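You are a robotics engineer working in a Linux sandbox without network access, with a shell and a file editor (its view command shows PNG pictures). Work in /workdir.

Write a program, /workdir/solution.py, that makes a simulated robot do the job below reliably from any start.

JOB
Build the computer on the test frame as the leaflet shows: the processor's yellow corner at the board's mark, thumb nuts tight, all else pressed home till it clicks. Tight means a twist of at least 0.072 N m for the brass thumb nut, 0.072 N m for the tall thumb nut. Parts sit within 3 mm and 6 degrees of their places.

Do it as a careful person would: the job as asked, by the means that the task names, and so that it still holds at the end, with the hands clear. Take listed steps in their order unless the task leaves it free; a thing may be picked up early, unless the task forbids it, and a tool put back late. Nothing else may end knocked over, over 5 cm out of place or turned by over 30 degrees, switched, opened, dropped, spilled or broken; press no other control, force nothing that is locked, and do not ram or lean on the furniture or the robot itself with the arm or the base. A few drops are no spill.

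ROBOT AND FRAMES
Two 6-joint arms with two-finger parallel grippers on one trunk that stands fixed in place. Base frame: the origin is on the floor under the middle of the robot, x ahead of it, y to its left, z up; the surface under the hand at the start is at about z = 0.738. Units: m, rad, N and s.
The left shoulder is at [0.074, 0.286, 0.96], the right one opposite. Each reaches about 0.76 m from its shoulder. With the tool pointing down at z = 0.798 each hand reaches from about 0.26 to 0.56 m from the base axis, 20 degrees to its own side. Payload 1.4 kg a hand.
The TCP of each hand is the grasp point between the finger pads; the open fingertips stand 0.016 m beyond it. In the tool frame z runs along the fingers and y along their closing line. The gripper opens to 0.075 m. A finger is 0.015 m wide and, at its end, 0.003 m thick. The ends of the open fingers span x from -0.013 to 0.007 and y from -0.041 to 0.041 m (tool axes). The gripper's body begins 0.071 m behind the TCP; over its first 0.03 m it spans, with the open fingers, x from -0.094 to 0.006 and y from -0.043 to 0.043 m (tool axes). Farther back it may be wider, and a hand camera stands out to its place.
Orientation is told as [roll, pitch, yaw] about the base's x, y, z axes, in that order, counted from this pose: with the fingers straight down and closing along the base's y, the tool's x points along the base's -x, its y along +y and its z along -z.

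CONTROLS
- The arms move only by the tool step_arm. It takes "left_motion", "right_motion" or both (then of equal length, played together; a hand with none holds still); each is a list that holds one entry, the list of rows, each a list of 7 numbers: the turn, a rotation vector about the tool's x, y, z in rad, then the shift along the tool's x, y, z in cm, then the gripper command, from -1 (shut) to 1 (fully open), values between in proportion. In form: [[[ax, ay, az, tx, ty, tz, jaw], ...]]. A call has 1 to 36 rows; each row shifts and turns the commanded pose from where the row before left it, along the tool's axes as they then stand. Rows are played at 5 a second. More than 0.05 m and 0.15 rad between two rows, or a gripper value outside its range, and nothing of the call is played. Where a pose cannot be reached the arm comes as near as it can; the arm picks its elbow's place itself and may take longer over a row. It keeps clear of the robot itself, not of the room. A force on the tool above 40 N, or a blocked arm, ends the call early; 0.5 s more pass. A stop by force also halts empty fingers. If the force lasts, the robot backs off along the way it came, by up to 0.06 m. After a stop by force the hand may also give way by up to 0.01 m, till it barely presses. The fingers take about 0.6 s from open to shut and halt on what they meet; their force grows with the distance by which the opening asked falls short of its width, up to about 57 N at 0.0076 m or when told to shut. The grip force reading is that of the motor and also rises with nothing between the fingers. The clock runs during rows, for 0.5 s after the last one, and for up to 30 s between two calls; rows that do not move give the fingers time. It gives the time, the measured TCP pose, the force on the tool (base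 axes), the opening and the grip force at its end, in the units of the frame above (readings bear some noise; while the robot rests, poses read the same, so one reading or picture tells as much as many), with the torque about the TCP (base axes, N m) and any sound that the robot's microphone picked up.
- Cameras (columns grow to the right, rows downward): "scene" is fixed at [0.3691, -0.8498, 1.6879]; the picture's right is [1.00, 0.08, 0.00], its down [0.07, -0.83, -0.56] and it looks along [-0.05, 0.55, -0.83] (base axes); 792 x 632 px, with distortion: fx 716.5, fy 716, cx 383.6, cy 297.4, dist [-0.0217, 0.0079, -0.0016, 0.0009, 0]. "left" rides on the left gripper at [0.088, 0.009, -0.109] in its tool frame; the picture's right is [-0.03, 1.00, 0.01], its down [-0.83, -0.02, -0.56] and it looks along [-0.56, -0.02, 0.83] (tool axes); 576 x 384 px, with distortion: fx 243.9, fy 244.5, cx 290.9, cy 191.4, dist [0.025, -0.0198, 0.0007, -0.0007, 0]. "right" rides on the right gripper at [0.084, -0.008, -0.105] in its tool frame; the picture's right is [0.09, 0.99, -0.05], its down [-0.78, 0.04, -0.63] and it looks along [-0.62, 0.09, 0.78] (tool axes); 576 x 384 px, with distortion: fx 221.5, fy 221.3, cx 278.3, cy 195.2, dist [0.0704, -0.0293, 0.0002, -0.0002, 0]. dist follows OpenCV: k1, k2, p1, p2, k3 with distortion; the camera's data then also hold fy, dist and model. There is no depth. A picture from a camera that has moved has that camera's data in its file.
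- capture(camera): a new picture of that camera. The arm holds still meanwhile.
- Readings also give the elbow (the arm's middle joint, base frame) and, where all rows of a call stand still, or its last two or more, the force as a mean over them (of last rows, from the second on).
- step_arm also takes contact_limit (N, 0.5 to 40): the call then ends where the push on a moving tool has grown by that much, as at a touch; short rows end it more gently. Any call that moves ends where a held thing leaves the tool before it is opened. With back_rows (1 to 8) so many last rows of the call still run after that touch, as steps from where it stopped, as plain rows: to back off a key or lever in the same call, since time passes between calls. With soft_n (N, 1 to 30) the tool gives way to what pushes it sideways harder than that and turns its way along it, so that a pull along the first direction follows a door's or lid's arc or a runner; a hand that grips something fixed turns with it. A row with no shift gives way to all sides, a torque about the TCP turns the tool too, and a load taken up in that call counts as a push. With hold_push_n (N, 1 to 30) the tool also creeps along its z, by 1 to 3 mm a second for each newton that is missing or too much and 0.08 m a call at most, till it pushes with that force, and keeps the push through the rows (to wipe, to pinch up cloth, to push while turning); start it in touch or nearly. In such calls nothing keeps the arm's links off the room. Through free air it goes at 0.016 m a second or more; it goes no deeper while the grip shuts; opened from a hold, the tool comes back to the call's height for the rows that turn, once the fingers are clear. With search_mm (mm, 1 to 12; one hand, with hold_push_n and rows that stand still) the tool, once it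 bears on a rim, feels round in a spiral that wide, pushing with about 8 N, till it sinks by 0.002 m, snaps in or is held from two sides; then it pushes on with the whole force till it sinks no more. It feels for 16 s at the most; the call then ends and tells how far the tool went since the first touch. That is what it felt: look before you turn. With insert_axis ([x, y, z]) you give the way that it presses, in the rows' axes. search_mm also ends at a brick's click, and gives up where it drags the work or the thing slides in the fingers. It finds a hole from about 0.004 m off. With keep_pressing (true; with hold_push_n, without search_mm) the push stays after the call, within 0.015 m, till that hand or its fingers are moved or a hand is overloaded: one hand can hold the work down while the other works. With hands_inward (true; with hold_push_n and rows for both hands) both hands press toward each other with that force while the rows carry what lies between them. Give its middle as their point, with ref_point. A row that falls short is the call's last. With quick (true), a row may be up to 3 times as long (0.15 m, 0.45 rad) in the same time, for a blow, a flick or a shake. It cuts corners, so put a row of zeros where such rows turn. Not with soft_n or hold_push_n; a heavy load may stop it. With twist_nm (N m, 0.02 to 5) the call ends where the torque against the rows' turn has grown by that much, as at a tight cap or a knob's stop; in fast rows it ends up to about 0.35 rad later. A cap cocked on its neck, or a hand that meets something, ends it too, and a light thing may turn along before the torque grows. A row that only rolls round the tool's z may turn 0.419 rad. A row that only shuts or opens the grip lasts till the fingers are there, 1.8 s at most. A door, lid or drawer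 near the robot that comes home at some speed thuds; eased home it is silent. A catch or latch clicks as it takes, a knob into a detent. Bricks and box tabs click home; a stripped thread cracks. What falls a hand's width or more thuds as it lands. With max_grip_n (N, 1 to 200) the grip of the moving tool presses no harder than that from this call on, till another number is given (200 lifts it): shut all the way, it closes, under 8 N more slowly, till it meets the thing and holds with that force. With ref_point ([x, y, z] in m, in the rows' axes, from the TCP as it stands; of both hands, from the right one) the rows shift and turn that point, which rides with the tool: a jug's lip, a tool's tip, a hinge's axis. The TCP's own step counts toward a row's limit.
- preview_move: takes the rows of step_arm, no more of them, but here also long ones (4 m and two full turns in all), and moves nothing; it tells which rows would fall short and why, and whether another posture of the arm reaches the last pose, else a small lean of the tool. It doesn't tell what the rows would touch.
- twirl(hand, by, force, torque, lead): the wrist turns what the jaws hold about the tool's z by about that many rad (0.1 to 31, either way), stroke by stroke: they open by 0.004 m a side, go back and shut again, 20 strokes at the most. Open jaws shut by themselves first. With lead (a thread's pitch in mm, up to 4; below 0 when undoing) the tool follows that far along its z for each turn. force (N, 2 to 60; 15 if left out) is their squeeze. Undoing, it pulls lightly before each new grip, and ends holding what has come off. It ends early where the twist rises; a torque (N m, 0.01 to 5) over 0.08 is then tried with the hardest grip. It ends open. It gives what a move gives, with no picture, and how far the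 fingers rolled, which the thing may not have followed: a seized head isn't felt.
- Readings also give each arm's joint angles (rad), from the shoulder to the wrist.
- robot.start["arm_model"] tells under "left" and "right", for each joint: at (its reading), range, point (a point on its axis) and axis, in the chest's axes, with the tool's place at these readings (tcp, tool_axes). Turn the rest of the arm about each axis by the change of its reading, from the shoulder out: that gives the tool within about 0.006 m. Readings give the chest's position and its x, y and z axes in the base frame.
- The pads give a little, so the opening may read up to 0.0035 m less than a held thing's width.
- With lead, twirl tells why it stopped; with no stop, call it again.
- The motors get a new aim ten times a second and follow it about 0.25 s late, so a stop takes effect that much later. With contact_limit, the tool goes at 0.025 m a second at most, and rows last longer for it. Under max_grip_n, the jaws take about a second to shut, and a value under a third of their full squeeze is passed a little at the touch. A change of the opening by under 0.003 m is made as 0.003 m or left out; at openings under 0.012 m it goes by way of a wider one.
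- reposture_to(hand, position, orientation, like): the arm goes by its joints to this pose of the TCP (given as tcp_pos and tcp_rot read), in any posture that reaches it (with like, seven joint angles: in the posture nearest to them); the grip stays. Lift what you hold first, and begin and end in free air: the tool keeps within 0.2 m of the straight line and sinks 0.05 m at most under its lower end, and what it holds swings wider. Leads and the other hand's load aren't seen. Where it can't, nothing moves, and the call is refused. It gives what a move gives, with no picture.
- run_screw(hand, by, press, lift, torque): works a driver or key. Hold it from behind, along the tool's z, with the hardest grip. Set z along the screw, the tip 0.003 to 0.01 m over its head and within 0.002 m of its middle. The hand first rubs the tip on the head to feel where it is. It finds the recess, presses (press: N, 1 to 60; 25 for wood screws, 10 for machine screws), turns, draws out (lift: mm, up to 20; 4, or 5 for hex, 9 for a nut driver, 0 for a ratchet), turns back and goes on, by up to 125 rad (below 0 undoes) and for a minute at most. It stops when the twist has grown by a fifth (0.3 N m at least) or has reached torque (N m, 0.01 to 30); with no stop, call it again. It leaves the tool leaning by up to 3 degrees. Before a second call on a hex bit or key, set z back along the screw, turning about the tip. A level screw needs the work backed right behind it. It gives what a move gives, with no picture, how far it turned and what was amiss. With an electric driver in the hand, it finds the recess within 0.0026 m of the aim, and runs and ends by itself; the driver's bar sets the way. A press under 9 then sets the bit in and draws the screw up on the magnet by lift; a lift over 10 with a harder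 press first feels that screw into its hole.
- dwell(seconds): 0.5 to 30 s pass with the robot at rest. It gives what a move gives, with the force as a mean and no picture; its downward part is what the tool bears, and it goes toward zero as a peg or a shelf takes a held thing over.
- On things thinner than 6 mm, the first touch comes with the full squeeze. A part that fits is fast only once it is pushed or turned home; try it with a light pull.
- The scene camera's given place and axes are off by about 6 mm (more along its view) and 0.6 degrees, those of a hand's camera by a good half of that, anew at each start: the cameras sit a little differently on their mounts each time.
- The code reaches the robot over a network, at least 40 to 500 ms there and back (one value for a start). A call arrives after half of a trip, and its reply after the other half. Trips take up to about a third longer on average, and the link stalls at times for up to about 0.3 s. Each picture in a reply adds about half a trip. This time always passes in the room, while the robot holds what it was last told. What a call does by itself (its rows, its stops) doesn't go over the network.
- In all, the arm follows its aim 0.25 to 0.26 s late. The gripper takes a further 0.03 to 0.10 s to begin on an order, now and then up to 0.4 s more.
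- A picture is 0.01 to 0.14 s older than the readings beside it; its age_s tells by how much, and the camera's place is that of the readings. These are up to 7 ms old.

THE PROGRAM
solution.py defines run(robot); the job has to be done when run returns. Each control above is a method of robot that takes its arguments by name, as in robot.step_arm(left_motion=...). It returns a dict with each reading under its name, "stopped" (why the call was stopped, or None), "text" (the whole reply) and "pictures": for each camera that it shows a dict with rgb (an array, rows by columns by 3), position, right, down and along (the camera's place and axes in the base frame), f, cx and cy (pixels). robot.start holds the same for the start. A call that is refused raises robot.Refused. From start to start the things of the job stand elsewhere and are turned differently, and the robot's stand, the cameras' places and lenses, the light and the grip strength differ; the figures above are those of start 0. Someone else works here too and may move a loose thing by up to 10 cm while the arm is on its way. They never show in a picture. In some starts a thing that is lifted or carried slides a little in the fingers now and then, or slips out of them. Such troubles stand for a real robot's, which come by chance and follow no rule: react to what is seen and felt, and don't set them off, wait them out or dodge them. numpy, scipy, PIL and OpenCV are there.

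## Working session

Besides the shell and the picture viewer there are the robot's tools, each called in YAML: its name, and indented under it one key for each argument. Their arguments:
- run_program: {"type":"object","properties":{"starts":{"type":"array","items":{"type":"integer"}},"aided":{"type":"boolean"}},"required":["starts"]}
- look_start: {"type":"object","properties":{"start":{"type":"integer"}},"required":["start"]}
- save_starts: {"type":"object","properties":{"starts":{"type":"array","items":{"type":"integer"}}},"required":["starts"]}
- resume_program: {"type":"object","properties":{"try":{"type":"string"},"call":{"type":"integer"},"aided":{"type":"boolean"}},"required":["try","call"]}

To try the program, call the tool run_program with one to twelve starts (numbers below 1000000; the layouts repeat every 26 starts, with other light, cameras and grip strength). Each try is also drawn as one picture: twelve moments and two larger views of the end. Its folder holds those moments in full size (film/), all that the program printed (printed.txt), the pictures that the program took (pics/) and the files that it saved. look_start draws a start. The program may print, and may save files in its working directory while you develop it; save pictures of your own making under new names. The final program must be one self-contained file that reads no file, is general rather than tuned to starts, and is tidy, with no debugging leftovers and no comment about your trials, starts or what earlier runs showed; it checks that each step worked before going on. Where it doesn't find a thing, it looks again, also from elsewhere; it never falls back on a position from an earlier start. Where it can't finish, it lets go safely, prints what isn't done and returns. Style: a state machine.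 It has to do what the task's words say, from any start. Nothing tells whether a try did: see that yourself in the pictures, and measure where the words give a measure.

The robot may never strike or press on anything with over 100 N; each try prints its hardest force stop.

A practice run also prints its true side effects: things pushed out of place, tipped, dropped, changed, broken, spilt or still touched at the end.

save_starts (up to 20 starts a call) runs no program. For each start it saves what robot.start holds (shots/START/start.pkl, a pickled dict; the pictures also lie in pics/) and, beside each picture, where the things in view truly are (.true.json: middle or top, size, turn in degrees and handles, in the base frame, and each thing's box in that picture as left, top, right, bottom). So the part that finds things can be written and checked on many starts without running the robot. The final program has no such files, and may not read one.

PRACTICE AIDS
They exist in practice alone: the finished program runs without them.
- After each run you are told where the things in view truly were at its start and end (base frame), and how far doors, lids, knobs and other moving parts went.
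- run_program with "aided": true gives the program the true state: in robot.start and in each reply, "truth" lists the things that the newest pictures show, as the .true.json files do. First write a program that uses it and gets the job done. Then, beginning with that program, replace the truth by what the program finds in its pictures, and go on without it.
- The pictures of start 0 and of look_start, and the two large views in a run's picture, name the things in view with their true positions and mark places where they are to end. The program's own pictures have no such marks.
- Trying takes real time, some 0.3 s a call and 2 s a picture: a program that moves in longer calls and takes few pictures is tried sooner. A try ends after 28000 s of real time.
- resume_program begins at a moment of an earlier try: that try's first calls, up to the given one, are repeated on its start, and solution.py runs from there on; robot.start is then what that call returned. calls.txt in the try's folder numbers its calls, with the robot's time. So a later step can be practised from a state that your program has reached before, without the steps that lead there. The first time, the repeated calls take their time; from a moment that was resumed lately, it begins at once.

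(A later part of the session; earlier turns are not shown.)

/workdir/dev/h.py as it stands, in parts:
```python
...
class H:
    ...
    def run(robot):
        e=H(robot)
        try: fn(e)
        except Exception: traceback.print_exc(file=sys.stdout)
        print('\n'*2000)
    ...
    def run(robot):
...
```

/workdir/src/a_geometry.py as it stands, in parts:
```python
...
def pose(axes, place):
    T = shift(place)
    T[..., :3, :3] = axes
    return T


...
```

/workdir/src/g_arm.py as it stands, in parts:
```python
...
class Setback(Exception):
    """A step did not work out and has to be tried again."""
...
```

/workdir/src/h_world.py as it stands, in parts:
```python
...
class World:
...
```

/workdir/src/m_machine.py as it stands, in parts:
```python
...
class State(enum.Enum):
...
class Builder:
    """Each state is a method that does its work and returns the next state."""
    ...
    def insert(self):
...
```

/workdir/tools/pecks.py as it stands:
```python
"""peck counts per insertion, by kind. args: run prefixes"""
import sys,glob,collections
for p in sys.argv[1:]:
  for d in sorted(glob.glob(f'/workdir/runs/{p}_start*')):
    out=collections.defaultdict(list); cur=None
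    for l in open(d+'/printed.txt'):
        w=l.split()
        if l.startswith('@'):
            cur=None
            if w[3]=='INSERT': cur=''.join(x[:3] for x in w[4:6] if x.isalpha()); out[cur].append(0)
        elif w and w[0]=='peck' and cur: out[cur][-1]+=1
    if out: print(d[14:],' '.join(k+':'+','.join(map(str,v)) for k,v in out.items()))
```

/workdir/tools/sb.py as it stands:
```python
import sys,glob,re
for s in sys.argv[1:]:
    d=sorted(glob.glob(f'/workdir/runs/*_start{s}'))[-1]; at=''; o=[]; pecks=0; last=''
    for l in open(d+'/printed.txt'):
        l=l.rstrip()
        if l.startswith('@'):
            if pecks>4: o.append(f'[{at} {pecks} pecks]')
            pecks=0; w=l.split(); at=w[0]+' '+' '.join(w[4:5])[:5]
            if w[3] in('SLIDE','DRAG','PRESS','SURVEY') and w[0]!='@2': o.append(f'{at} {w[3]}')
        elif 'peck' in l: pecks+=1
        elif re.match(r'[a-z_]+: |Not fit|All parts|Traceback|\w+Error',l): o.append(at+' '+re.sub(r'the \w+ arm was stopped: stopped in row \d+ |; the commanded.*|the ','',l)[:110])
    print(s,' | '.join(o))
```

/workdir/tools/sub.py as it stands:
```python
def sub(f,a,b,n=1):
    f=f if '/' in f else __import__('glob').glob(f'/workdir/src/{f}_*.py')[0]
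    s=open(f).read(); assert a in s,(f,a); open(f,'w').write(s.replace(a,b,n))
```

```bash
cd /workdir && cat > /tmp/e.py <<'E'
import sys; sys.path.insert(0,'/workdir/tools')
from sub import sub
sub('h','''    def placed(self):
        return self.parent.placed() @ self.pose.placed()

    @property
    def T(self):
        return self.parent.T @ self.pose.T
''','''    def support(self):
        if self.parent is None:
            raise Setback(f"the {self.kind.name} has been lost from sight")
        return self.parent

    def placed(self):
        return self.support().placed() @ self.pose.placed()

    @property
    def T(self):
        return self.support().T @ self.pose.T
''')
sub('h','''        self.hint, self.parent = self.T, None''','''        self.hint, self.parent = self.T if self.found else self.hint, None''')
sub('m','''        except (Setback, self.robot.Refused) as setback:
            print(f"{state.value}: {setback}")''','''        except self.mishaps as setback:
            print(f"{state.value}: {setback}")''')
sub('m','''            except (Setback, self.robot.Refused) as setback:
                print(f"finish''','''            except self.mishaps as setback:
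                print(f"finish''')
sub('m','''        self.robot, self.world = robot, World(robot, KIT)''','''        self.world, self.mishaps = World(robot, KIT), (Setback, robot.Refused, ValueError)''')
E
python3 /tmp/e.py; grep -n "robot" src/m_machine.py; cat dev/run.py; cat dev/stub_full.py tools/st.sh tools/mk.sh; grep "^@22[0-5]" runs/060_start347/printed.txt
```

```text
66:    def __init__(self, robot):
67:        self.world, self.mishaps = World(robot, KIT), (Setback, robot.Refused, ValueError)
336:def run(robot):
337:    builder, state = Builder(robot), State.SURVEY
"""runs the state machine with logs, overlays and checkpoints"""
import sys; sys.path[:0]=['/workdir/dev','/workdir/tools']
from h import *
import glob,json
class Proxy:
    def __init__(s,r,n=0): s.r=r; s.n=n; s.start=r.start; s.Refused=r.Refused; s.clock=r.start['clock']; s.truth=[]; s.peak=0
    def __getattr__(s,k):
        def f(**kw):
            s.n+=1; rep=getattr(s.r,k)(**kw); s.clock=rep.get('clock',s.clock)
            if k=='capture': s.truth=rep.get('truth',[]); print(s.n,json.dumps([[t['name'],t['centre'],t.get('yaw'),t.get('tilt')] for t in s.truth]),file=open('truth.txt','a'))
            else:
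                x=[l[:200] for l in rep['text'].split('\n') if l and not l.startswith(('left_','right_','clock','chest','left joints','right joints','stops so far'))]
                if x: print('   !!',s.n,x)
            return rep
        return f
def trace(*a): print('  ',*[x.round(1) if isinstance(x,np.ndarray) else '%.1f'%x if isinstance(x,float) else x for x in a],flush=True)
core.trace=trace; P=None
real_look,real_track=World.look,World.track
def look(w,arm):
    v=real_look(w,arm); v.n=P.n; return v
def track(w,v,t,*a,**k):
    r=real_track(w,v,t,*a,**k)
    v.log=getattr(v,'log',[])+[f'{t.kind.name[:5]}'+(' -' if r is None else f'{"" if r else " NO"} q{w.last[0].quality*100:.0f} s{w.last[1]:.0f}')]; w.view=v; return r
real_inspect=core.inspect
def logged(w,arm,things):
    v=w.view; print(f'     #{v.n}',arm.hand[0],'; '.join(v.log),flush=True)
    cv2.imwrite(f'o{v.n:03d}.jpg',draw(w,v,[t for t in things if t.found]))
def inspect(w,arm,*things):
    r=real_inspect(w,arm,*things); logged(w,arm,things); return r
core.logged=logged
World.look,World.track,core.inspect=look,track,inspect
real_take=Arm.take
def take_(a,rep):
    real_take(a,rep)
    if hasattr(a,'command') and P: c=joints_for(a.hand,a.command)[0]; i=lambda v:' '.join('%d'%x for x in (v*1e3).round()); print(P.n,a.hand[0],'q',i(a.q),'| lag',i(c-a.q),'| bias',i(a.bias),'| op %.1f F'%(a.opening*1e3),*rep[a.hand+'_force'],file=open('moves.txt','a'))
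Arm.take=take_
class Pk(pickle.Pickler):
    def persistent_id(s,o):
        if isinstance(o,Kind): return ('k',o.name)
        if isinstance(o,Grasp): return next(('g',k.name,(k.grasps+k.presses).index(o)) for k in KIT if o in k.grasps+k.presses)
        if isinstance(o,Proxy): return ('r',)
        if isinstance(o,(View,Fit)): return ('n',)
class Un(pickle.Unpickler):
    def persistent_load(s,p):
        if p[0]=='r': return P
        if p[0]=='n': return None
        k=next(k for k in KIT if k.name==p[1]); return k if p[0]=='k' else (k.grasps+k.presses)[p[2]]
DEFAULTS=dict(wobble=.5,calls=0,synced=-99,balked=[],seated=False,hint=None,stopped=False,home=None,wound=0,weight=0.,load_middle=np.zeros(3))
def restore(path):
    b,s=Un(open(path,'rb')).load()
    for a in b.world.arms:
        if hasattr(a,'wood'): a.woods=[a.wood]*10
    return b,s
def drive(robot,hook=None,verbose=True):
    global P
    P=Proxy(robot); t0=time.time()
    if type(robot).__name__=='Mock' and hasattr(robot,'ck_'):
        b,state=restore(robot.ck_); robot.w=b.world
        for a in b.world.arms: robot.T[a.hand]=a.command
        for o in b.world.things+b.world.arms+b.seats+[b]:
            for k,v in DEFAULTS.items(): o.__dict__.setdefault(k,v)
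    elif robot.start['clock']>1:
        c=robot.start['clock']; q=robot.start['left_joint angles']+robot.start['right_joint angles']; best=None
        for f in glob.glob('/workdir/runs/*/ck.txt'):
            for l in open(f):
                n,ck,*qq=map(float,l.split()); d=abs(np.array(qq)-q).max()*100+abs(ck-c)*.02
                if best is None or d<best[0]: best=d,f.replace('ck.txt',f'ck{int(n)}.pkl'),int(n)
        print('resume',best); b,state=restore(best[1]); P.n=best[2]
        for o in b.world.things+b.world.arms+b.seats+[b]:
            for k,v in DEFAULTS.items(): o.__dict__.setdefault(k,v)
    else: b,state=Builder(P),State.SURVEY
    try:
        while state is not State.DONE:
            for a in b.world.arms: a.reply={k:v for k,v in a.reply.items() if k!='pictures'}
            if not os.path.exists(f'ck{P.n}.pkl') and (robot.start['clock']<=1 or P.n>best[2]):
                Pk(open(f'ck{P.n}.pkl','wb')).dump((b,state))
                print(P.n,P.clock,*np.concatenate([np.insert(a.q*JOINT_SIGNS[a.hand]+JOINT_ZEROS,2,0) for a in b.world.arms]).round(4),file=open('ck.txt','a'))
            if hook: state=hook(b,state) or state
            if state is State.DONE: break
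            print(f'@{P.n} t{P.clock:.0f} real{time.time()-t0:.0f} {state.name}',b.thing.kind.name if b.thing and state is not State.CHOOSE else '',getattr(b.thing,'note','') if state is State.TAKE else '',flush=True)
            was=state; state=b.step(state)
            if was is State.FIND and b.thing.parent: print('   found',(b.thing.middle*1e3).round(),'up',b.thing.T[2,:3].round(1),'w%.2f c%.0f'%(b.thing.weight,b.thing.certainty))
            if was is State.SURVEY: print('   scale %.3f'%b.world.size,'missing',[t.kind.name for t in b.world.things if not t.parent])
    except Exception: traceback.print_exc(file=sys.stdout)
    print(f'END @{P.n} t{P.clock:.0f} real{time.time()-t0:.0f}','\n'*2500)
def layout_of(robot):
    from truth import truth
    c=lambda T:np.array([t['centre'][:2] for t in T if t['name']=='test frame']).ravel()
    return min(range(26),key=lambda n:abs(c(truth(n))-c(robot.start['truth'])).sum())
def plan_hook(only=None,stop=(),loose=(),limit=7):
    """only: numbers of the seats to do; loose: seats whose nuts are not tightened"""
    def hook(b,state):
        if state is State.SURVEY and only is not None:
            for k,s in enumerate(b.seats[:max(only)]): s.done|=k not in only
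        if only is not None and b.seats[max(only)].done and max(only)<15: return State.DONE
        if state is State.TIGHTEN and b.seats.index(b.seat) in loose: b.seat.tight=True; b.seat.wound=12; return State.CHECK
        if state in stop or b.seat.setbacks>=limit and state is not State.RECOVER: return State.DONE
    return hook
import sys; sys.path[:0]=['/workdir/dev']
from run import *
def hook(b,state):
    if b.seat.setbacks>=7 and state is not State.RECOVER: return State.DONE
def run(robot): drive(robot,hook)
#!/bin/bash
# stub without nuts that ends after seat $1
cat > /workdir/solution.py <<E
import sys; sys.path[:0]=['/workdir/dev']
from run import *
def run(robot): drive(robot,plan_hook([k for k in [0,5,6,7,10,11,12,13,14,15] if k<=$1]))
E
#!/bin/bash
python /workdir/dev/mock.py $1 t 2>&1 | grep "slide \|drag \|Trace\|Error\|:\|END\|stroke . [4-9][0-9]" | cut -c1-110 | tr -s ' ' | uniq -c | tr -s ' ' | sed 's/^ 1 //' | head -14 | tr '\n' '|' | sed "s/^/$1: /"; echo; rm -rf /tmp/mock$1
@2216 t3624 real5652 CHECK boot stick 
@2216 t3624 real5652 CHOOSE  
@2216 t3624 real5652 PLAN network card 
@2216 t3624 real5655 TAKE network card 15.5 R-90[4,26,22]_L-70[4,26,22]=R-30[0,-5,36]=
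@2230 t3650 real5669 SET_DOWN network card 
@2239 t3664 real5679 PLAN network card 
@2239 t3664 real5680 TAKE network card 10.5 L-70[4,26,22]=R-30[0,-5,36]=
@2251 t3686 real5693 HAND_OVER network card 
```

```bash
cd /workdir && python3 - <<'E'
s=open('dev/run.py').read()
s=s.replace("    else: b,state=Builder(P),State.SURVEY\n","    else: b,state=Builder(P),State.SURVEY\n    b.mishaps=(Setback,P.Refused)\n")
open('dev/run.py','w').write(s)
E
(timeout 500 tools/mk.sh 9 & timeout 500 tools/mk.sh 22; wait); tools/st.sh 15
```

```text
9: slide R 20.0 21.5 [-19.9 29.4 17. ] 3.0 1.0 0.5|slide R 20.0 21.5 [ 39.9 8.9 -16.8] 7.5 4.2 0.1|END @1984 t3285 real53 |
22: slide L -20.0 7.6 [-19.9 -17. -29.4] 5.6 2.5 2.5|END @1846 t3212 real77 |
```

run_program:
  starts: [364,366,367,368,369,370,375,378,384,387,389,334]
  aided: true

```text
start 364: the program ran to its end; ended at 444 s after 283 calls; force stops 0; side effects: none; picture: runs/061_start364/film.png
truly, at the start (base frame, m): test frame middle [0.433, -0.068, 0.756], turned 169.0 degrees; mainboard middle [0.434, 0.176, 0.753], turned -168.0 degrees; processor middle [0.358, -0.302, 0.751], turned -99.0 degrees; heat sink middle [0.452, -0.297, 0.755], turned -5.0 degrees; brass thumb nut middle [0.326, 0.064, 0.744], turned 63.0 degrees; brass thumb nut middle [0.294, -0.306, 0.744], turned 75.0 degrees; brass thumb nut middle [0.389, 0.335, 0.744], turned -174.0 degrees; brass thumb nut middle [0.474, 0.305, 0.744], turned 100.0 degrees; storage module middle [0.282, -0.41, 0.745], turned -71.0 degrees; tall thumb nut middle [0.32, 0.138, 0.744], turned -120.0 degrees; tall thumb nut middle [0.282, -0.499, 0.744], turned -125.0 degrees; cooling fan middle [0.382, -0.452, 0.745], turned -2.0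 degrees; fan guard middle [0.316, -0.597, 0.743], turned -63.0 degrees; memory module middle [0.593, -0.36, 0.757], turned 90.0 degrees; memory module middle [0.624, -0.36, 0.757], turned 90.0 degrees; network card middle [0.466, -0.438, 0.743], turned -18.0 degrees
truly, at the end (base frame, m): test frame middle [0.433, -0.068, 0.756], turned 169.0 degrees; mainboard middle [0.433, -0.068, 0.778], turned 169.0 degrees; processor middle [0.368, -0.222, 0.74], turned 179.0 degrees; heat sink middle [0.452, -0.297, 0.755], turned -5.0 degrees; brass thumb nut middle [0.326, 0.064, 0.744], turned 63.0 degrees; brass thumb nut middle [0.294, -0.306, 0.744], turned 75.0 degrees; brass thumb nut middle [0.474, 0.305, 0.744], turned 100.0 degrees; storage module middle [0.282, -0.41, 0.745], turned -71.0 degrees; tall thumb nut middle [0.32, 0.138, 0.744], turned -120.0 degrees; tall thumb nut middle [0.282, -0.499, 0.744], turned -125.0 degrees; cooling fan middle [0.382, -0.452, 0.745], turned -2.0 degrees; fan guard middle [0.316, -0.597, 0.743], turned -63.0 degrees; memory module middle [0.593, -0.36, 0.757], turned 90.0 degrees; memory module middle [0.624, -0.36, 0.757], turned 90.0 degrees; network card middle [0.466, -0.438, 0.743], turned -18.0 degrees; yellow boot stick middle [0.558, -0.389, 0.763], turned 76.0 degrees

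start 366: the program ran to its end; ended at 992 s after 597 calls; force stops 0; side effects: none; picture: runs/061_start366/film.png
truly, at the start (base frame, m): test frame middle [0.52, 0.021, 0.766], turned -130.0 degrees; mainboard middle [0.762, 0.15, 0.763], turned -146.0 degrees; processor middle [0.325, -0.021, 0.761], turned 23.0 degrees; heat sink middle [0.364, -0.109, 0.766], turned -158.0 degrees; brass thumb nut middle [0.262, -0.037, 0.754], turned 102.0 degrees; brass thumb nut middle [0.61, 0.299, 0.754], turned 89.0 degrees; brass thumb nut middle [0.683, 0.411, 0.754], turned -108.0 degrees; brass thumb nut middle [0.217, -0.08, 0.754], turned -12.0 degrees; storage module middle [0.259, -0.257, 0.755], turned -172.0 degrees; tall thumb nut middle [0.575, 0.229, 0.754], turned 173.0 degrees; tall thumb nut middle [0.657, 0.285, 0.754], turned 46.0 degrees; cooling fan middle [0.26, -0.434, 0.755], turned 12.0 degrees; fan guard middle [0.319, -0.189, 0.753], turned -26.0 degrees; memory module middle [0.46, -0.205, 0.768], turned -143.0 degrees; memory module middle [0.48, -0.232, 0.768], turned 37.0 degrees; network card middle [0.408, -0.372, 0.753], turned -143.0 degrees
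truly, at the end (base frame, m): test frame middle [0.521, 0.021, 0.766], turned -130.0 degrees; mainboard middle [0.52, 0.021, 0.789], turned -130.0 degrees; heat sink middle [0.533, 0.018, 0.8], turned -130.0 degrees; brass thumb nut middle [0.262, -0.037, 0.754], turned 102.0 degrees; brass thumb nut middle [0.61, 0.299, 0.754], turned 89.0 degrees; brass thumb nut middle [0.683, 0.411, 0.754], turned -108.0 degrees; brass thumb nut middle [0.217, -0.08, 0.754], turned -12.0 degrees; storage module middle [0.49, -0.041, 0.783], turned -130.0 degrees; tall thumb nut middle [0.575, 0.229, 0.754], turned 173.0 degrees; tall thumb nut middle [0.657, 0.285, 0.754], turned 46.0 degrees; cooling fan middle [0.533, 0.018, 0.819], turned 140.0 degrees; fan guard middle [0.533, 0.018, 0.827], turned -40.0 degrees; memory module middle [0.493, 0.044, 0.792], turned -130.0 degrees; memory module middle [0.475, 0.059, 0.792], turned -130.0 degrees; network card middle [0.568, 0.075, 0.799], turned -129.0 degrees; yellow boot stick middle [0.461, 0.071, 0.8], turned -129.0 degrees

start 367: the program ran to its end; ended at 1406 s after 1091 calls; force stops 0; side effects: none; picture: runs/061_start367/film.png
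truly, at the start (base frame, m): test frame middle [0.502, 0.043, 0.754], turned 158.0 degrees; mainboard middle [0.642, 0.385, 0.752], turned -113.0 degrees; processor middle [0.353, -0.167, 0.749], turned 110.0 degrees; heat sink middle [0.764, -0.36, 0.754], turned -78.0 degrees; brass thumb nut middle [0.358, 0.151, 0.743], turned 48.0 degrees; brass thumb nut middle [0.32, 0.167, 0.743], turned 1.0 degrees; brass thumb nut middle [0.459, 0.271, 0.743], turned 85.0 degrees; brass thumb nut middle [0.45, 0.342, 0.743], turned 13.0 degrees; storage module middle [0.435, -0.187, 0.744], turned 176.0 degrees; tall thumb nut middle [0.554, -0.312, 0.743], turned -165.0 degrees; tall thumb nut middle [0.366, -0.342, 0.743], turned 61.0 degrees; cooling fan middle [0.511, -0.391, 0.744], turned 4.0 degrees; fan guard middle [0.41, -0.462, 0.742], turned 41.0 degrees; memory module middle [0.568, -0.198, 0.756], turned 82.0 degrees; memory module middle [0.6, -0.203, 0.756], turned 82.0 degrees; network card middle [0.358, -0.259, 0.742], turned 119.0 degrees
truly, at the end (base frame, m): test frame middle [0.502, 0.044, 0.754], turned 158.0 degrees; mainboard middle [0.502, 0.043, 0.777], turned 158.0 degrees; heat sink middle [0.502, 0.03, 0.787], turned -22.0 degrees; brass thumb nut middle [0.358, 0.151, 0.743], turned 48.0 degrees; brass thumb nut middle [0.32, 0.167, 0.743], turned 1.0 degrees; brass thumb nut middle [0.459, 0.271, 0.743], turned 85.0 degrees; brass thumb nut middle [0.45, 0.342, 0.743], turned 13.0 degrees; storage module middle [0.437, 0.053, 0.77], turned 158.0 degrees; tall thumb nut middle [0.554, -0.312, 0.743], turned -165.0 degrees; tall thumb nut middle [0.366, -0.342, 0.743], turned 61.0 degrees; cooling fan middle [0.502, 0.03, 0.806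], turned 158.0 degrees; fan guard middle [0.502, 0.03, 0.813], turned 68.0 degrees; memory module middle [0.515, 0.075, 0.78], turned 158.0 degrees; memory module middle [0.523, 0.096, 0.78], turned 158.0 degrees; network card middle [0.565, 0.015, 0.786], turned 158.0 degrees; yellow boot stick middle [0.53, 0.112, 0.787], turned 158.0 degrees

start 368: the program ran to its end; ended at 1296 s after 843 calls; force stops 0; side effects: none; picture: runs/061_start368/film.png
truly, at the start (base frame, m): test frame middle [0.62, 0.019, 0.768], turned -28.0 degrees; mainboard middle [0.63, 0.268, 0.765], turned 14.0 degrees; processor middle [0.4, -0.057, 0.764], turned -122.0 degrees; heat sink middle [0.471, -0.167, 0.767], turned -157.0 degrees; brass thumb nut middle [0.35, -0.194, 0.756], turned 157.0 degrees; brass thumb nut middle [0.433, 0.188, 0.756], turned 75.0 degrees; brass thumb nut middle [0.473, 0.279, 0.756], turned 162.0 degrees; brass thumb nut middle [0.37, -0.128, 0.756], turned 46.0 degrees; storage module middle [0.374, -0.333, 0.757], turned 101.0 degrees; tall thumb nut middle [0.475, 0.4, 0.756], turned 83.0 degrees; tall thumb nut middle [0.473, 0.226, 0.756], turned -83.0 degrees; cooling fan middle [0.571, -0.473, 0.757], turned 16.0 degrees; fan guard middle [0.633, -0.356, 0.755], turned 81.0 degrees; memory module middle [0.601, -0.226, 0.769], turned 78.0 degrees; memory module middle [0.631, -0.232, 0.769], turned -102.0 degrees; network card middle [0.45, -0.294, 0.755], turned -55.0 degrees
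truly, at the end (base frame, m): test frame middle [0.595, 0.019, 0.768], turned -43.0 degrees; mainboard middle [0.594, 0.019, 0.79], turned -43.0 degrees; heat sink middle [0.598, 0.031, 0.801], turned -43.0 degrees; brass thumb nut middle [0.35, -0.194, 0.756], turned 157.0 degrees; brass thumb nut middle [0.433, 0.188, 0.756], turned 75.0 degrees; brass thumb nut middle [0.473, 0.279, 0.756], turned 162.0 degrees; brass thumb nut middle [0.37, -0.128, 0.756], turned 46.0 degrees; storage module middle [0.652, -0.015, 0.784], turned 136.0 degrees; tall thumb nut middle [0.475, 0.4, 0.756], turned 83.0 degrees; tall thumb nut middle [0.473, 0.226, 0.756], turned -83.0 degrees; cooling fan middle [0.598, 0.031, 0.82], turned 46.0 degrees; fan guard middle [0.598, 0.031, 0.827], turned 137.0 degrees; memory module middle [0.57, -0.006, 0.793], turned -44.0 degrees; memory module middle [0.554, -0.023, 0.793], turned -43.0 degrees; network card middle [0.545, 0.069, 0.799], turned -43.0 degrees; yellow boot stick middle [0.543, -0.035, 0.8], turned 137.0 degrees

start 369: the program ran to its end; ended at 1003 s after 729 calls; force stops 1, the hardest at 44 N; side effects: none; picture: runs/061_start369/film.png
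truly, at the start (base frame, m): test frame middle [0.476, -0.232, 0.749], turned -119.0 degrees; mainboard middle [0.616, -0.018, 0.747], turned -137.0 degrees; processor middle [0.231, -0.306, 0.745], turned -134.0 degrees; heat sink middle [0.333, -0.639, 0.749], turned 153.0 degrees; brass thumb nut middle [0.19, -0.366, 0.738], turned 71.0 degrees; brass thumb nut middle [0.448, 0.066, 0.738], turned 2.0 degrees; brass thumb nut middle [0.452, 0.132, 0.738], turned -129.0 degrees; brass thumb nut middle [0.619, 0.129, 0.738], turned 99.0 degrees; storage module middle [0.106, -0.472, 0.739], turned 75.0 degrees; tall thumb nut middle [0.274, -0.477, 0.738], turned 110.0 degrees; tall thumb nut middle [0.394, 0.037, 0.738], turned -141.0 degrees; cooling fan middle [0.324, -0.155, 0.739], turned 18.0 degrees; fan guard middle [0.296, -0.411, 0.737], turned 156.0 degrees; memory module middle [0.397, -0.446, 0.751], turned 65.0 degrees; memory module middle [0.425, -0.459, 0.751], turned 65.0 degrees; network card middle [0.523, -0.517, 0.736], turned -57.0 degrees
truly, at the end (base frame, m): test frame middle [0.476, -0.232, 0.749], turned -119.0 degrees; mainboard middle [0.477, -0.231, 0.771], turned -119.0 degrees; processor middle [0.489, -0.233, 0.763], turned -119.0 degrees; heat sink middle [0.489, -0.233, 0.782], turned -119.0 degrees; brass thumb nut middle [0.448, 0.066, 0.738], turned 2.0 degrees; brass thumb nut middle [0.452, 0.132, 0.738], turned -129.0 degrees; brass thumb nut middle [0.619, 0.129, 0.738], turned 99.0 degrees; storage module middle [0.459, -0.295, 0.765], turned -118.0 degrees; tall thumb nut middle [0.274, -0.477, 0.738], turned 110.0 degrees; tall thumb nut middle [0.394, 0.037, 0.738], turned -141.0 degrees; cooling fan middle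 [0.489, -0.233, 0.8], turned 152.0 degrees; fan guard middle [0.489, -0.233, 0.807], turned -29.0 degrees; memory module middle [0.447, -0.215, 0.774], turned -119.0 degrees; memory module middle [0.427, -0.204, 0.774], turned -119.0 degrees; network card middle [0.513, -0.174, 0.782], turned -120.0 degrees; yellow boot stick middle [0.412, -0.196, 0.781], turned -119.0 degrees

start 370: the program ran to its end; ended at 965 s after 601 calls; force stops 0; side effects: none; picture: runs/061_start370/film.png
truly, at the start (base frame, m): test frame middle [0.456, 0.007, 0.766], turned 38.0 degrees; mainboard middle [0.498, 0.291, 0.764], turned -114.0 degrees; processor middle [0.409, -0.463, 0.761], turned -84.0 degrees; heat sink middle [0.68, -0.316, 0.766], turned -75.0 degrees; brass thumb nut middle [0.338, 0.143, 0.755], turned -166.0 degrees; brass thumb nut middle [0.375, 0.195, 0.755], turned -108.0 degrees; brass thumb nut middle [0.367, 0.291, 0.755], turned 96.0 degrees; brass thumb nut middle [0.215, -0.322, 0.755], turned 112.0 degrees; storage module middle [0.282, -0.407, 0.756], turned 78.0 degrees; tall thumb nut middle [0.252, -0.331, 0.755], turned 63.0 degrees; tall thumb nut middle [0.532, 0.425, 0.755], turned -149.0 degrees; cooling fan middle [0.37, -0.136, 0.756], turned -22.0 degrees; fan guard middle [0.281, -0.183, 0.754], turned -59.0 degrees; memory module middle [0.531, -0.258, 0.768], turned -108.0 degrees; memory module middle [0.561, -0.268, 0.768], turned 72.0 degrees; network card middle [0.418, -0.3, 0.753], turned 33.0 degrees
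truly, at the end (base frame, m): test frame middle [0.456, 0.007, 0.766], turned 38.0 degrees; mainboard middle [0.456, 0.007, 0.788], turned 38.0 degrees; heat sink middle [0.446, 0.013, 0.799], turned -142.0 degrees; brass thumb nut middle [0.338, 0.143, 0.755], turned -166.0 degrees; brass thumb nut middle [0.375, 0.195, 0.755], turned -108.0 degrees; brass thumb nut middle [0.367, 0.291, 0.755], turned 96.0 degrees; brass thumb nut middle [0.215, -0.322, 0.755], turned 112.0 degrees; storage module middle [0.497, 0.059, 0.782], turned 38.0 degrees; tall thumb nut middle [0.252, -0.331, 0.755], turned 63.0 degrees; tall thumb nut middle [0.532, 0.425, 0.755], turned -149.0 degrees; cooling fan middle [0.446, 0.013, 0.817], turned -52.0 degrees; fan guard middle [0.446, 0.013, 0.824], turned -142.0 degrees; memory module middle [0.477, -0.019, 0.791], turned 38.0 degrees; memory module middle [0.491, -0.037, 0.791], turned 38.0 degrees; network card middle [0.401, -0.033, 0.797], turned 38.0 degrees; yellow boot stick middle [0.501, -0.05, 0.798], turned -142.0 degrees

start 375: the program ran to its end; ended at 829 s after 518 calls; force stops 0; side effects: none; picture: runs/061_start375/film.png
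truly, at the start (base frame, m): test frame middle [0.457, -0.063, 0.75], turned 164.0 degrees; mainboard middle [0.605, 0.188, 0.748], turned 175.0 degrees; processor middle [0.289, -0.25, 0.745], turned -82.0 degrees; heat sink middle [0.497, -0.576, 0.75], turned -90.0 degrees; brass thumb nut middle [0.336, 0.039, 0.739], turned -65.0 degrees; brass thumb nut middle [0.294, -0.407, 0.739], turned -142.0 degrees; brass thumb nut middle [0.451, 0.093, 0.739], turned -125.0 degrees; brass thumb nut middle [0.256, -0.318, 0.739], turned -102.0 degrees; storage module middle [0.424, -0.456, 0.74], turned 35.0 degrees; tall thumb nut middle [0.459, 0.268, 0.738], turned 145.0 degrees; tall thumb nut middle [0.363, 0.13, 0.738], turned -146.0 degrees; cooling fan middle [0.373, -0.363, 0.74], turned -53.0 degrees; fan guard middle [0.301, -0.509, 0.737], turned 171.0 degrees; memory module middle [0.518, -0.35, 0.752], turned 102.0 degrees; memory module middle [0.55, -0.344, 0.752], turned 102.0 degrees; network card middle [0.399, -0.219, 0.737], turned -142.0 degrees
truly, at the end (base frame, m): test frame middle [0.457, -0.063, 0.75], turned 164.0 degrees; mainboard middle [0.457, -0.063, 0.773], turned 164.0 degrees; heat sink middle [0.458, -0.076, 0.784], turned -16.0 degrees; brass thumb nut middle [0.336, 0.039, 0.739], turned -65.0 degrees; brass thumb nut middle [0.294, -0.407, 0.739], turned -142.0 degrees; brass thumb nut middle [0.451, 0.093, 0.739], turned -125.0 degrees; brass thumb nut middle [0.256, -0.318, 0.739], turned -102.0 degrees; storage module middle [0.389, -0.06, 0.767], turned 164.0 degrees; tall thumb nut middle [0.459, 0.268, 0.738], turned 145.0 degrees; tall thumb nut middle [0.363, 0.13, 0.738], turned -146.0 degrees; cooling fan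 middle [0.458, -0.076, 0.803], turned -16.0 degrees; fan guard middle [0.458, -0.076, 0.81], turned -16.0 degrees; memory module middle [0.466, -0.029, 0.776], turned 164.0 degrees; memory module middle [0.473, -0.007, 0.776], turned 164.0 degrees; network card middle [0.525, -0.085, 0.783], turned 165.0 degrees; yellow boot stick middle [0.477, 0.01, 0.784], turned -14.0 degrees

start 378: the program ran to its end; ended at 1287 s after 658 calls; force stops 0; side effects: none; picture: runs/061_start378/film.png
truly, at the start (base frame, m): test frame middle [0.53, 0.086, 0.767], turned -75.0 degrees; mainboard middle [0.57, 0.368, 0.764], turned 72.0 degrees; processor middle [0.707, -0.233, 0.762], turned -59.0 degrees; heat sink middle [0.454, -0.216, 0.766], turned -85.0 degrees; brass thumb nut middle [0.417, 0.37, 0.756], turned -21.0 degrees; brass thumb nut middle [0.425, -0.332, 0.756], turned -122.0 degrees; brass thumb nut middle [0.405, -0.401, 0.756], turned -76.0 degrees; brass thumb nut middle [0.417, 0.26, 0.756], turned -82.0 degrees; storage module middle [0.38, -0.213, 0.756], turned 42.0 degrees; tall thumb nut middle [0.397, 0.035, 0.755], turned -126.0 degrees; tall thumb nut middle [0.395, 0.307, 0.755], turned 41.0 degrees; cooling fan middle [0.427, -0.103, 0.756], turned 49.0 degrees; fan guard middle [0.56, -0.439, 0.754], turned 168.0 degrees; memory module middle [0.573, -0.126, 0.769], turned 79.0 degrees; memory module middle [0.61, -0.145, 0.769], turned -96.0 degrees; network card middle [0.531, -0.311, 0.754], turned -30.0 degrees
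truly, at the end (base frame, m): test frame middle [0.53, 0.086, 0.767], turned -75.0 degrees; mainboard middle [0.53, 0.086, 0.789], turned -75.0 degrees; heat sink middle [0.54, 0.094, 0.799], turned 105.0 degrees; brass thumb nut middle [0.417, 0.37, 0.756], turned -21.0 degrees; brass thumb nut middle [0.425, -0.332, 0.756], turned -122.0 degrees; brass thumb nut middle [0.405, -0.401, 0.756], turned -76.0 degrees; brass thumb nut middle [0.417, 0.26, 0.756], turned -82.0 degrees; storage module middle [0.561, 0.028, 0.782], turned 106.0 degrees; tall thumb nut middle [0.397, 0.035, 0.755], turned -126.0 degrees; tall thumb nut middle [0.395, 0.307, 0.755], turned 41.0 degrees; cooling fan middle [0.54, 0.094, 0.818], turned 106.0 degrees; fan guard middle [0.54, 0.094, 0.825], turned -164.0 degrees; memory module middle [0.504, 0.08, 0.795], turned -75.0 degrees; memory module middle [0.607, -0.146, 0.769], turned -98.0 degrees; network card middle [0.531, -0.311, 0.754], turned -30.0 degrees; yellow boot stick middle [0.556, -0.221, 0.755], turned 80.0 degrees

start 384: the program ran to its end; ended at 1314 s after 805 calls; force stops 0; side effects: none; picture: runs/061_start384/film.png
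truly, at the start (base frame, m): test frame middle [0.542, 0.063, 0.757], turned -71.0 degrees; mainboard middle [0.601, 0.475, 0.755], turned 53.0 degrees; processor middle [0.432, -0.152, 0.753], turned 75.0 degrees; heat sink middle [0.521, -0.136, 0.757], turned -81.0 degrees; brass thumb nut middle [0.586, -0.26, 0.746], turned -139.0 degrees; brass thumb nut middle [0.454, 0.283, 0.746], turned -147.0 degrees; brass thumb nut middle [0.517, 0.226, 0.746], turned 90.0 degrees; brass thumb nut middle [0.425, 0.311, 0.746], turned 20.0 degrees; storage module middle [0.468, 0.193, 0.747], turned -58.0 degrees; tall thumb nut middle [0.424, -0.051, 0.746], turned -86.0 degrees; tall thumb nut middle [0.414, -0.267, 0.746], turned -150.0 degrees; cooling fan middle [0.537, -0.331, 0.747], turned -151.0 degrees; fan guard middle [0.623, -0.36, 0.745], turned 61.0 degrees; memory module middle [0.654, -0.129, 0.759], turned 80.0 degrees; memory module middle [0.684, -0.134, 0.759], turned 80.0 degrees; network card middle [0.76, -0.178, 0.745], turned -45.0 degrees
truly, at the end (base frame, m): test frame middle [0.542, 0.063, 0.757], turned -71.0 degrees; mainboard middle [0.542, 0.063, 0.779], turned -71.0 degrees; heat sink middle [0.551, 0.07, 0.789], turned -71.0 degrees; brass thumb nut middle [0.586, -0.26, 0.746], turned -139.0 degrees; brass thumb nut middle [0.454, 0.283, 0.746], turned -147.0 degrees; brass thumb nut middle [0.517, 0.226, 0.746], turned 90.0 degrees; storage module middle [0.576, 0.008, 0.773], turned -71.0 degrees; tall thumb nut middle [0.414, -0.267, 0.746], turned -150.0 degrees; cooling fan middle [0.551, 0.07, 0.807], turned -71.0 degrees; fan guard middle [0.551, 0.07, 0.814], turned 109.0 degrees; memory module middle [0.511, 0.052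, 0.782], turned -71.0 degrees; memory module middle [0.49, 0.045, 0.782], turned -71.0 degrees; network card middle [0.523, 0.127, 0.788], turned -71.0 degrees; yellow boot stick middle [0.474, 0.039, 0.789], turned -71.0 degrees

start 387: the program ran to its end; ended at 913 s after 641 calls; force stops 0; side effects: none; picture: runs/061_start387/film.png
truly, at the start (base frame, m): test frame middle [0.469, 0.077, 0.752], turned -2.0 degrees; mainboard middle [0.554, 0.351, 0.75], turned 7.0 degrees; processor middle [0.398, -0.119, 0.748], turned 99.0 degrees; heat sink middle [0.715, -0.247, 0.752], turned 69.0 degrees; brass thumb nut middle [0.338, 0.227, 0.74], turned 171.0 degrees; brass thumb nut middle [0.403, 0.423, 0.74], turned -65.0 degrees; brass thumb nut middle [0.342, -0.202, 0.74], turned 95.0 degrees; brass thumb nut middle [0.513, 0.463, 0.74], turned -157.0 degrees; storage module middle [0.41, -0.397, 0.741], turned 39.0 degrees; tall thumb nut middle [0.404, -0.252, 0.74], turned 62.0 degrees; tall thumb nut middle [0.363, 0.347, 0.74], turned -6.0 degrees; cooling fan middle [0.31, -0.298, 0.741], turned -76.0 degrees; fan guard middle [0.429, -0.326, 0.739], turned 144.0 degrees; memory module middle [0.553, -0.212, 0.754], turned 79.0 degrees; memory module middle [0.605, -0.218, 0.754], turned -113.0 degrees; network card middle [0.496, -0.064, 0.739], turned -23.0 degrees
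truly, at the end (base frame, m): test frame middle [0.469, 0.077, 0.752], turned -2.0 degrees; mainboard middle [0.469, 0.077, 0.776], turned -2.0 degrees; heat sink middle [0.464, 0.09, 0.787], turned 178.0 degrees; brass thumb nut middle [0.338, 0.227, 0.74], turned 171.0 degrees; brass thumb nut middle [0.403, 0.423, 0.74], turned -65.0 degrees; brass thumb nut middle [0.342, -0.202, 0.74], turned 95.0 degrees; brass thumb nut middle [0.513, 0.463, 0.74], turned -157.0 degrees; storage module middle [0.537, 0.091, 0.769], turned 179.0 degrees; tall thumb nut middle [0.404, -0.252, 0.74], turned 62.0 degrees; tall thumb nut middle [0.363, 0.347, 0.74], turned -6.0 degrees; cooling fan middle [0.464, 0.09, 0.807], turned 88.0 degrees; fan guard middle [0.464, 0.09, 0.814], turned -92.0 degrees; memory module middle [0.468, 0.041, 0.779], turned -2.0 degrees; memory module middle [0.467, 0.017, 0.779], turned -1.0 degrees; network card middle [0.396, 0.082, 0.786], turned -2.0 degrees; yellow boot stick middle [0.466, -0.001, 0.787], turned -1.0 degrees

start 389: the program ran to its end; ended at 1075 s after 626 calls; force stops 0; side effects: tc memory0 is still touched; picture: runs/061_start389/film.png
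truly, at the start (base frame, m): test frame middle [0.565, 0.275, 0.766], turned 7.0 degrees; mainboard middle [0.584, 0.51, 0.764], turned 129.0 degrees; processor middle [0.343, -0.004, 0.762], turned -68.0 degrees; heat sink middle [0.603, -0.278, 0.766], turned -25.0 degrees; brass thumb nut middle [0.393, 0.379, 0.755], turned 166.0 degrees; brass thumb nut middle [0.431, 0.399, 0.755], turned -93.0 degrees; brass thumb nut middle [0.505, -0.109, 0.755], turned 107.0 degrees; brass thumb nut middle [0.404, 0.571, 0.755], turned -44.0 degrees; storage module middle [0.358, 0.278, 0.756], turned -21.0 degrees; tall thumb nut middle [0.363, -0.112, 0.755], turned 103.0 degrees; tall thumb nut middle [0.437, 0.504, 0.755], turned 42.0 degrees; cooling fan middle [0.758, -0.165, 0.756], turned 25.0 degrees; fan guard middle [0.439, -0.188, 0.753], turned -81.0 degrees; memory module middle [0.501, -0.002, 0.768], turned 103.0 degrees; memory module middle [0.555, 0.014, 0.768], turned -76.0 degrees; network card middle [0.644, 0.093, 0.753], turned 111.0 degrees
truly, at the end (base frame, m): test frame middle [0.565, 0.275, 0.766], turned 7.0 degrees; mainboard middle [0.565, 0.275, 0.788], turned 7.0 degrees; heat sink middle [0.559, 0.285, 0.799], turned 7.0 degrees; brass thumb nut middle [0.393, 0.379, 0.755], turned 166.0 degrees; brass thumb nut middle [0.431, 0.399, 0.755], turned -93.0 degrees; brass thumb nut middle [0.505, -0.109, 0.755], turned 107.0 degrees; brass thumb nut middle [0.404, 0.571, 0.755], turned -44.0 degrees; storage module middle [0.627, 0.297, 0.782], turned 7.0 degrees; tall thumb nut middle [0.363, -0.112, 0.755], turned 103.0 degrees; tall thumb nut middle [0.401, 0.42, 0.754], turned -25.0 degrees; cooling fan middle [0.559, 0.285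, 0.817], turned 97.0 degrees; fan guard middle [0.559, 0.285, 0.825], turned 7.0 degrees; memory module middle [0.209, -0.508, 0.95], turned 122.0 degrees; memory module middle [0.554, 0.013, 0.768], turned -77.0 degrees; network card middle [0.644, 0.093, 0.753], turned 111.0 degrees; yellow boot stick middle [0.464, -0.047, 0.752], turned -31.0 degrees

start 334: the program ran to its end; ended at 1145 s after 828 calls; force stops 0; side effects: none; picture: runs/061_start334/film.png
truly, at the start (base frame, m): test frame middle [0.553, 0.124, 0.761], turned -90.0 degrees; mainboard middle [0.579, 0.4, 0.758], turned 104.0 degrees; processor middle [0.36, 0.073, 0.756], turned 121.0 degrees; heat sink middle [0.509, -0.067, 0.761], turned -73.0 degrees; brass thumb nut middle [0.518, 0.253, 0.75], turned 159.0 degrees; brass thumb nut middle [0.529, -0.311, 0.75], turned -9.0 degrees; brass thumb nut middle [0.324, 0.305, 0.75], turned 137.0 degrees; brass thumb nut middle [0.349, 0.333, 0.75], turned 23.0 degrees; storage module middle [0.366, -0.076, 0.751], turned -86.0 degrees; tall thumb nut middle [0.376, 0.155, 0.75], turned -42.0 degrees; tall thumb nut middle [0.544, -0.167, 0.75], turned -113.0 degrees; cooling fan middle [0.484, -0.227, 0.751], turned -116.0 degrees; fan guard middle [0.615, -0.397, 0.748], turned 169.0 degrees; memory module middle [0.633, -0.174, 0.763], turned 101.0 degrees; memory module middle [0.662, -0.168, 0.763], turned -79.0 degrees; network card middle [0.354, -0.216, 0.748], turned 152.0 degrees
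truly, at the end (base frame, m): test frame middle [0.553, 0.124, 0.761], turned -90.0 degrees; mainboard middle [0.552, 0.124, 0.783], turned -90.0 degrees; heat sink middle [0.564, 0.129, 0.793], turned -90.0 degrees; brass thumb nut middle [0.518, 0.253, 0.75], turned 159.0 degrees; brass thumb nut middle [0.529, -0.311, 0.75], turned -9.0 degrees; brass thumb nut middle [0.324, 0.305, 0.75], turned 137.0 degrees; brass thumb nut middle [0.349, 0.333, 0.75], turned 23.0 degrees; storage module middle [0.567, 0.061, 0.777], turned -90.0 degrees; tall thumb nut middle [0.376, 0.155, 0.75], turned -42.0 degrees; tall thumb nut middle [0.544, -0.167, 0.75], turned -113.0 degrees; cooling fan middle [0.564, 0.129, 0.811], turned -90.0 degrees; fan guard middle [0.564, 0.129, 0.818], turned -90.0 degrees; memory module middle [0.519, 0.124, 0.786], turned -90.0 degrees; memory module middle [0.496, 0.124, 0.786], turned -90.0 degrees; network card middle [0.555, 0.192, 0.792], turned -90.0 degrees; yellow boot stick middle [0.481, 0.124, 0.794], turned -90.0 degrees
```

```bash
cd /workdir; python3 tools/sb.py 364 366 367 368 369 370 375 378 384 387 389 334 | cut -c1-900; python3 tools/pecks.py 061
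```

```text
364 @116 proce insert: processor does not go into its seat | [@116 proce 28 pecks] | @228 proce take: jaws stopped at 0.0 mm on processor | @252 proce plan: no way brings processor to its seat | @262 proce take: jaws stopped at 31.4 mm on processor
366 @70 mainb DRAG | @86 mainb take: jaws stopped at 0.0 mm on mainboard | @197 proce PRESS | @593 netwo All parts are fitted.
367 @128 proce PRESS | @299 boot set_down: boot stick did not stay where it was set down | @427 memor insert: memory module does not go into its seat | [@427 memor 28 pecks] | @660 memor insert: memory module does not go into its seat | [@660 memor 28 pecks] | @1087 netwo All parts are fitted.
368 @123 proce PRESS | @146 mainb SLIDE | @166 stora take: storage module is not where it was | @208 stora PRESS | @239 heat insert: heat sink does not go into its seat | [@239 heat 28 pecks] | @439 fan take: fan guard lies otherwise than was thought | @596 memor PRESS | @611 slott SLIDE | @839 netwo All parts are fitted.
369 @124 proce PRESS | @321 memor insert: (right hand): force on tool passed its limit at 44 N (readings are from after stop) | @404 memor PRESS | @430 memor PRESS | @460 memor check: memory module does not sit on its seat | @616 netwo PRESS | @649 netwo check: network card does not sit on its seat | @666 netwo SURVEY
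370 [@109 proce 7 pecks] | @141 proce PRESS | @180 stora insert: storage module cannot be brought there as it sits in fingers | @306 fan take: fan guard is not where it was | @360 boot set_down: boot stick did not stay where it was set down | @413 memor PRESS | @597 netwo All parts are fitted.
375 @137 proce PRESS | @514 netwo All parts are fitted.
378 @108 proce take: jaws stopped at 31.1 mm on processor | @159 proce PRESS | @226 heat insert: (right hand): held thing left tool | @245 heat SURVEY | @436 boot take: boot stick is not where it was | @454 memor take: memory module is not where it was | @466 memor take: memory module is not where it was | @504 memor insert: memory module has slid too far in fingers | @602 memor PRESS | @636 memor check: memory module does not sit on its seat
384 @125 proce take: (left hand): held thing left tool | @184 proce PRESS | @379 slott SLIDE | [@650 boot 9 pecks] | @703 netwo DRAG | @781 slott SLIDE | @800 slott All parts are fitted.
387 @124 proce PRESS | @376 memor PRESS | @425 memor hand_over: (right hand): held thing left tool | @442 memor take: (right hand): held thing left tool | @470 memor take: memory module does not sit in fingers as it should | @637 netwo All parts are fitted.
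389 @103 proce take: processor lies otherwise than was thought | [@127 proce 5 pecks] | @152 proce PRESS | @185 stora insert: storage module does not go into its seat | [@185 stora 28 pecks] | @601 memor hand_over: jaws stopped at 0.0 mm on memory module | @626 memor hand_over: memory module cannot be brought there as it sits in fingers | @626 memor hand_over: memory module cannot be brought there as it sits in fingers | @626 memor hand_over: memory module cannot be brought there as it sits in fingers | @626 memor hand_over: memory module cannot be brought there as it sits in fingers | @626 memor hand_over: memory module cannot be brought there as it sits in fingers | @626 memor hand_over: memory module cannot be brought there as it sits in fingers | @626 memor hand_over: memory module cannot be brought there as it sits in fingers | @626 memor hand_over: memory module cannot be brought t
334 @152 proce PRESS | @235 cooli take: cooling fan is not where it was | @363 fan PRESS | @402 boot set_down: boot stick did not stay where it was set down | @424 slott SLIDE | @659 boot PRESS | @691 boot PRESS | @721 boot PRESS | @800 slott SLIDE | @823 slott All parts are fitted.
061_start334 mai:1 pro:1 stomod:2 heasin:1 coofan:1 fangua:1 memmod:1,1 boosti:4 netcar:1
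061_start364 mai:2 pro:28
061_start366 mai:2 pro:1 stomod:1 heasin:1 coofan:1 fangua:1 memmod:1,1 boosti:1 netcar:2
061_start367 mai:1 pro:1 stomod:1 heasin:1 coofan:1 fangua:2 memmod:3,28,28,1 boosti:3 netcar:1
061_start368 mai:2 pro:1 stomod:1 heasin:28,1 coofan:1 fangua:1 memmod:1,3 boosti:3 netcar:2
061_start369 mai:1 pro:1 stomod:1 heasin:1 coofan:2 fangua:1 memmod:4,1,3 boosti:3 netcar:1
061_start370 mai:2 pro:7 stomod:0,1 heasin:1 coofan:2 fangua:1 memmod:1,1 boosti:1 netcar:1
061_start375 mai:1 pro:3 stomod:1 heasin:1 coofan:1 fangua:1 memmod:1,3 boosti:3 netcar:1
061_start378 mai:3 pro:2 stomod:1 heasin:0,1 coofan:1 fangua:1 memmod:3,1
061_start384 mai:2 pro:1 stomod:1 heasin:2 coofan:2 fangua:3 memmod:1,1 boosti:9 netcar:1
061_start387 mai:1 pro:1 stomod:1 heasin:2 coofan:2 fangua:1 memmod:2,1 boosti:1 netcar:1
061_start389 mai:2 pro:5 stomod:28,1 heasin:4 coofan:1 fangua:1
```

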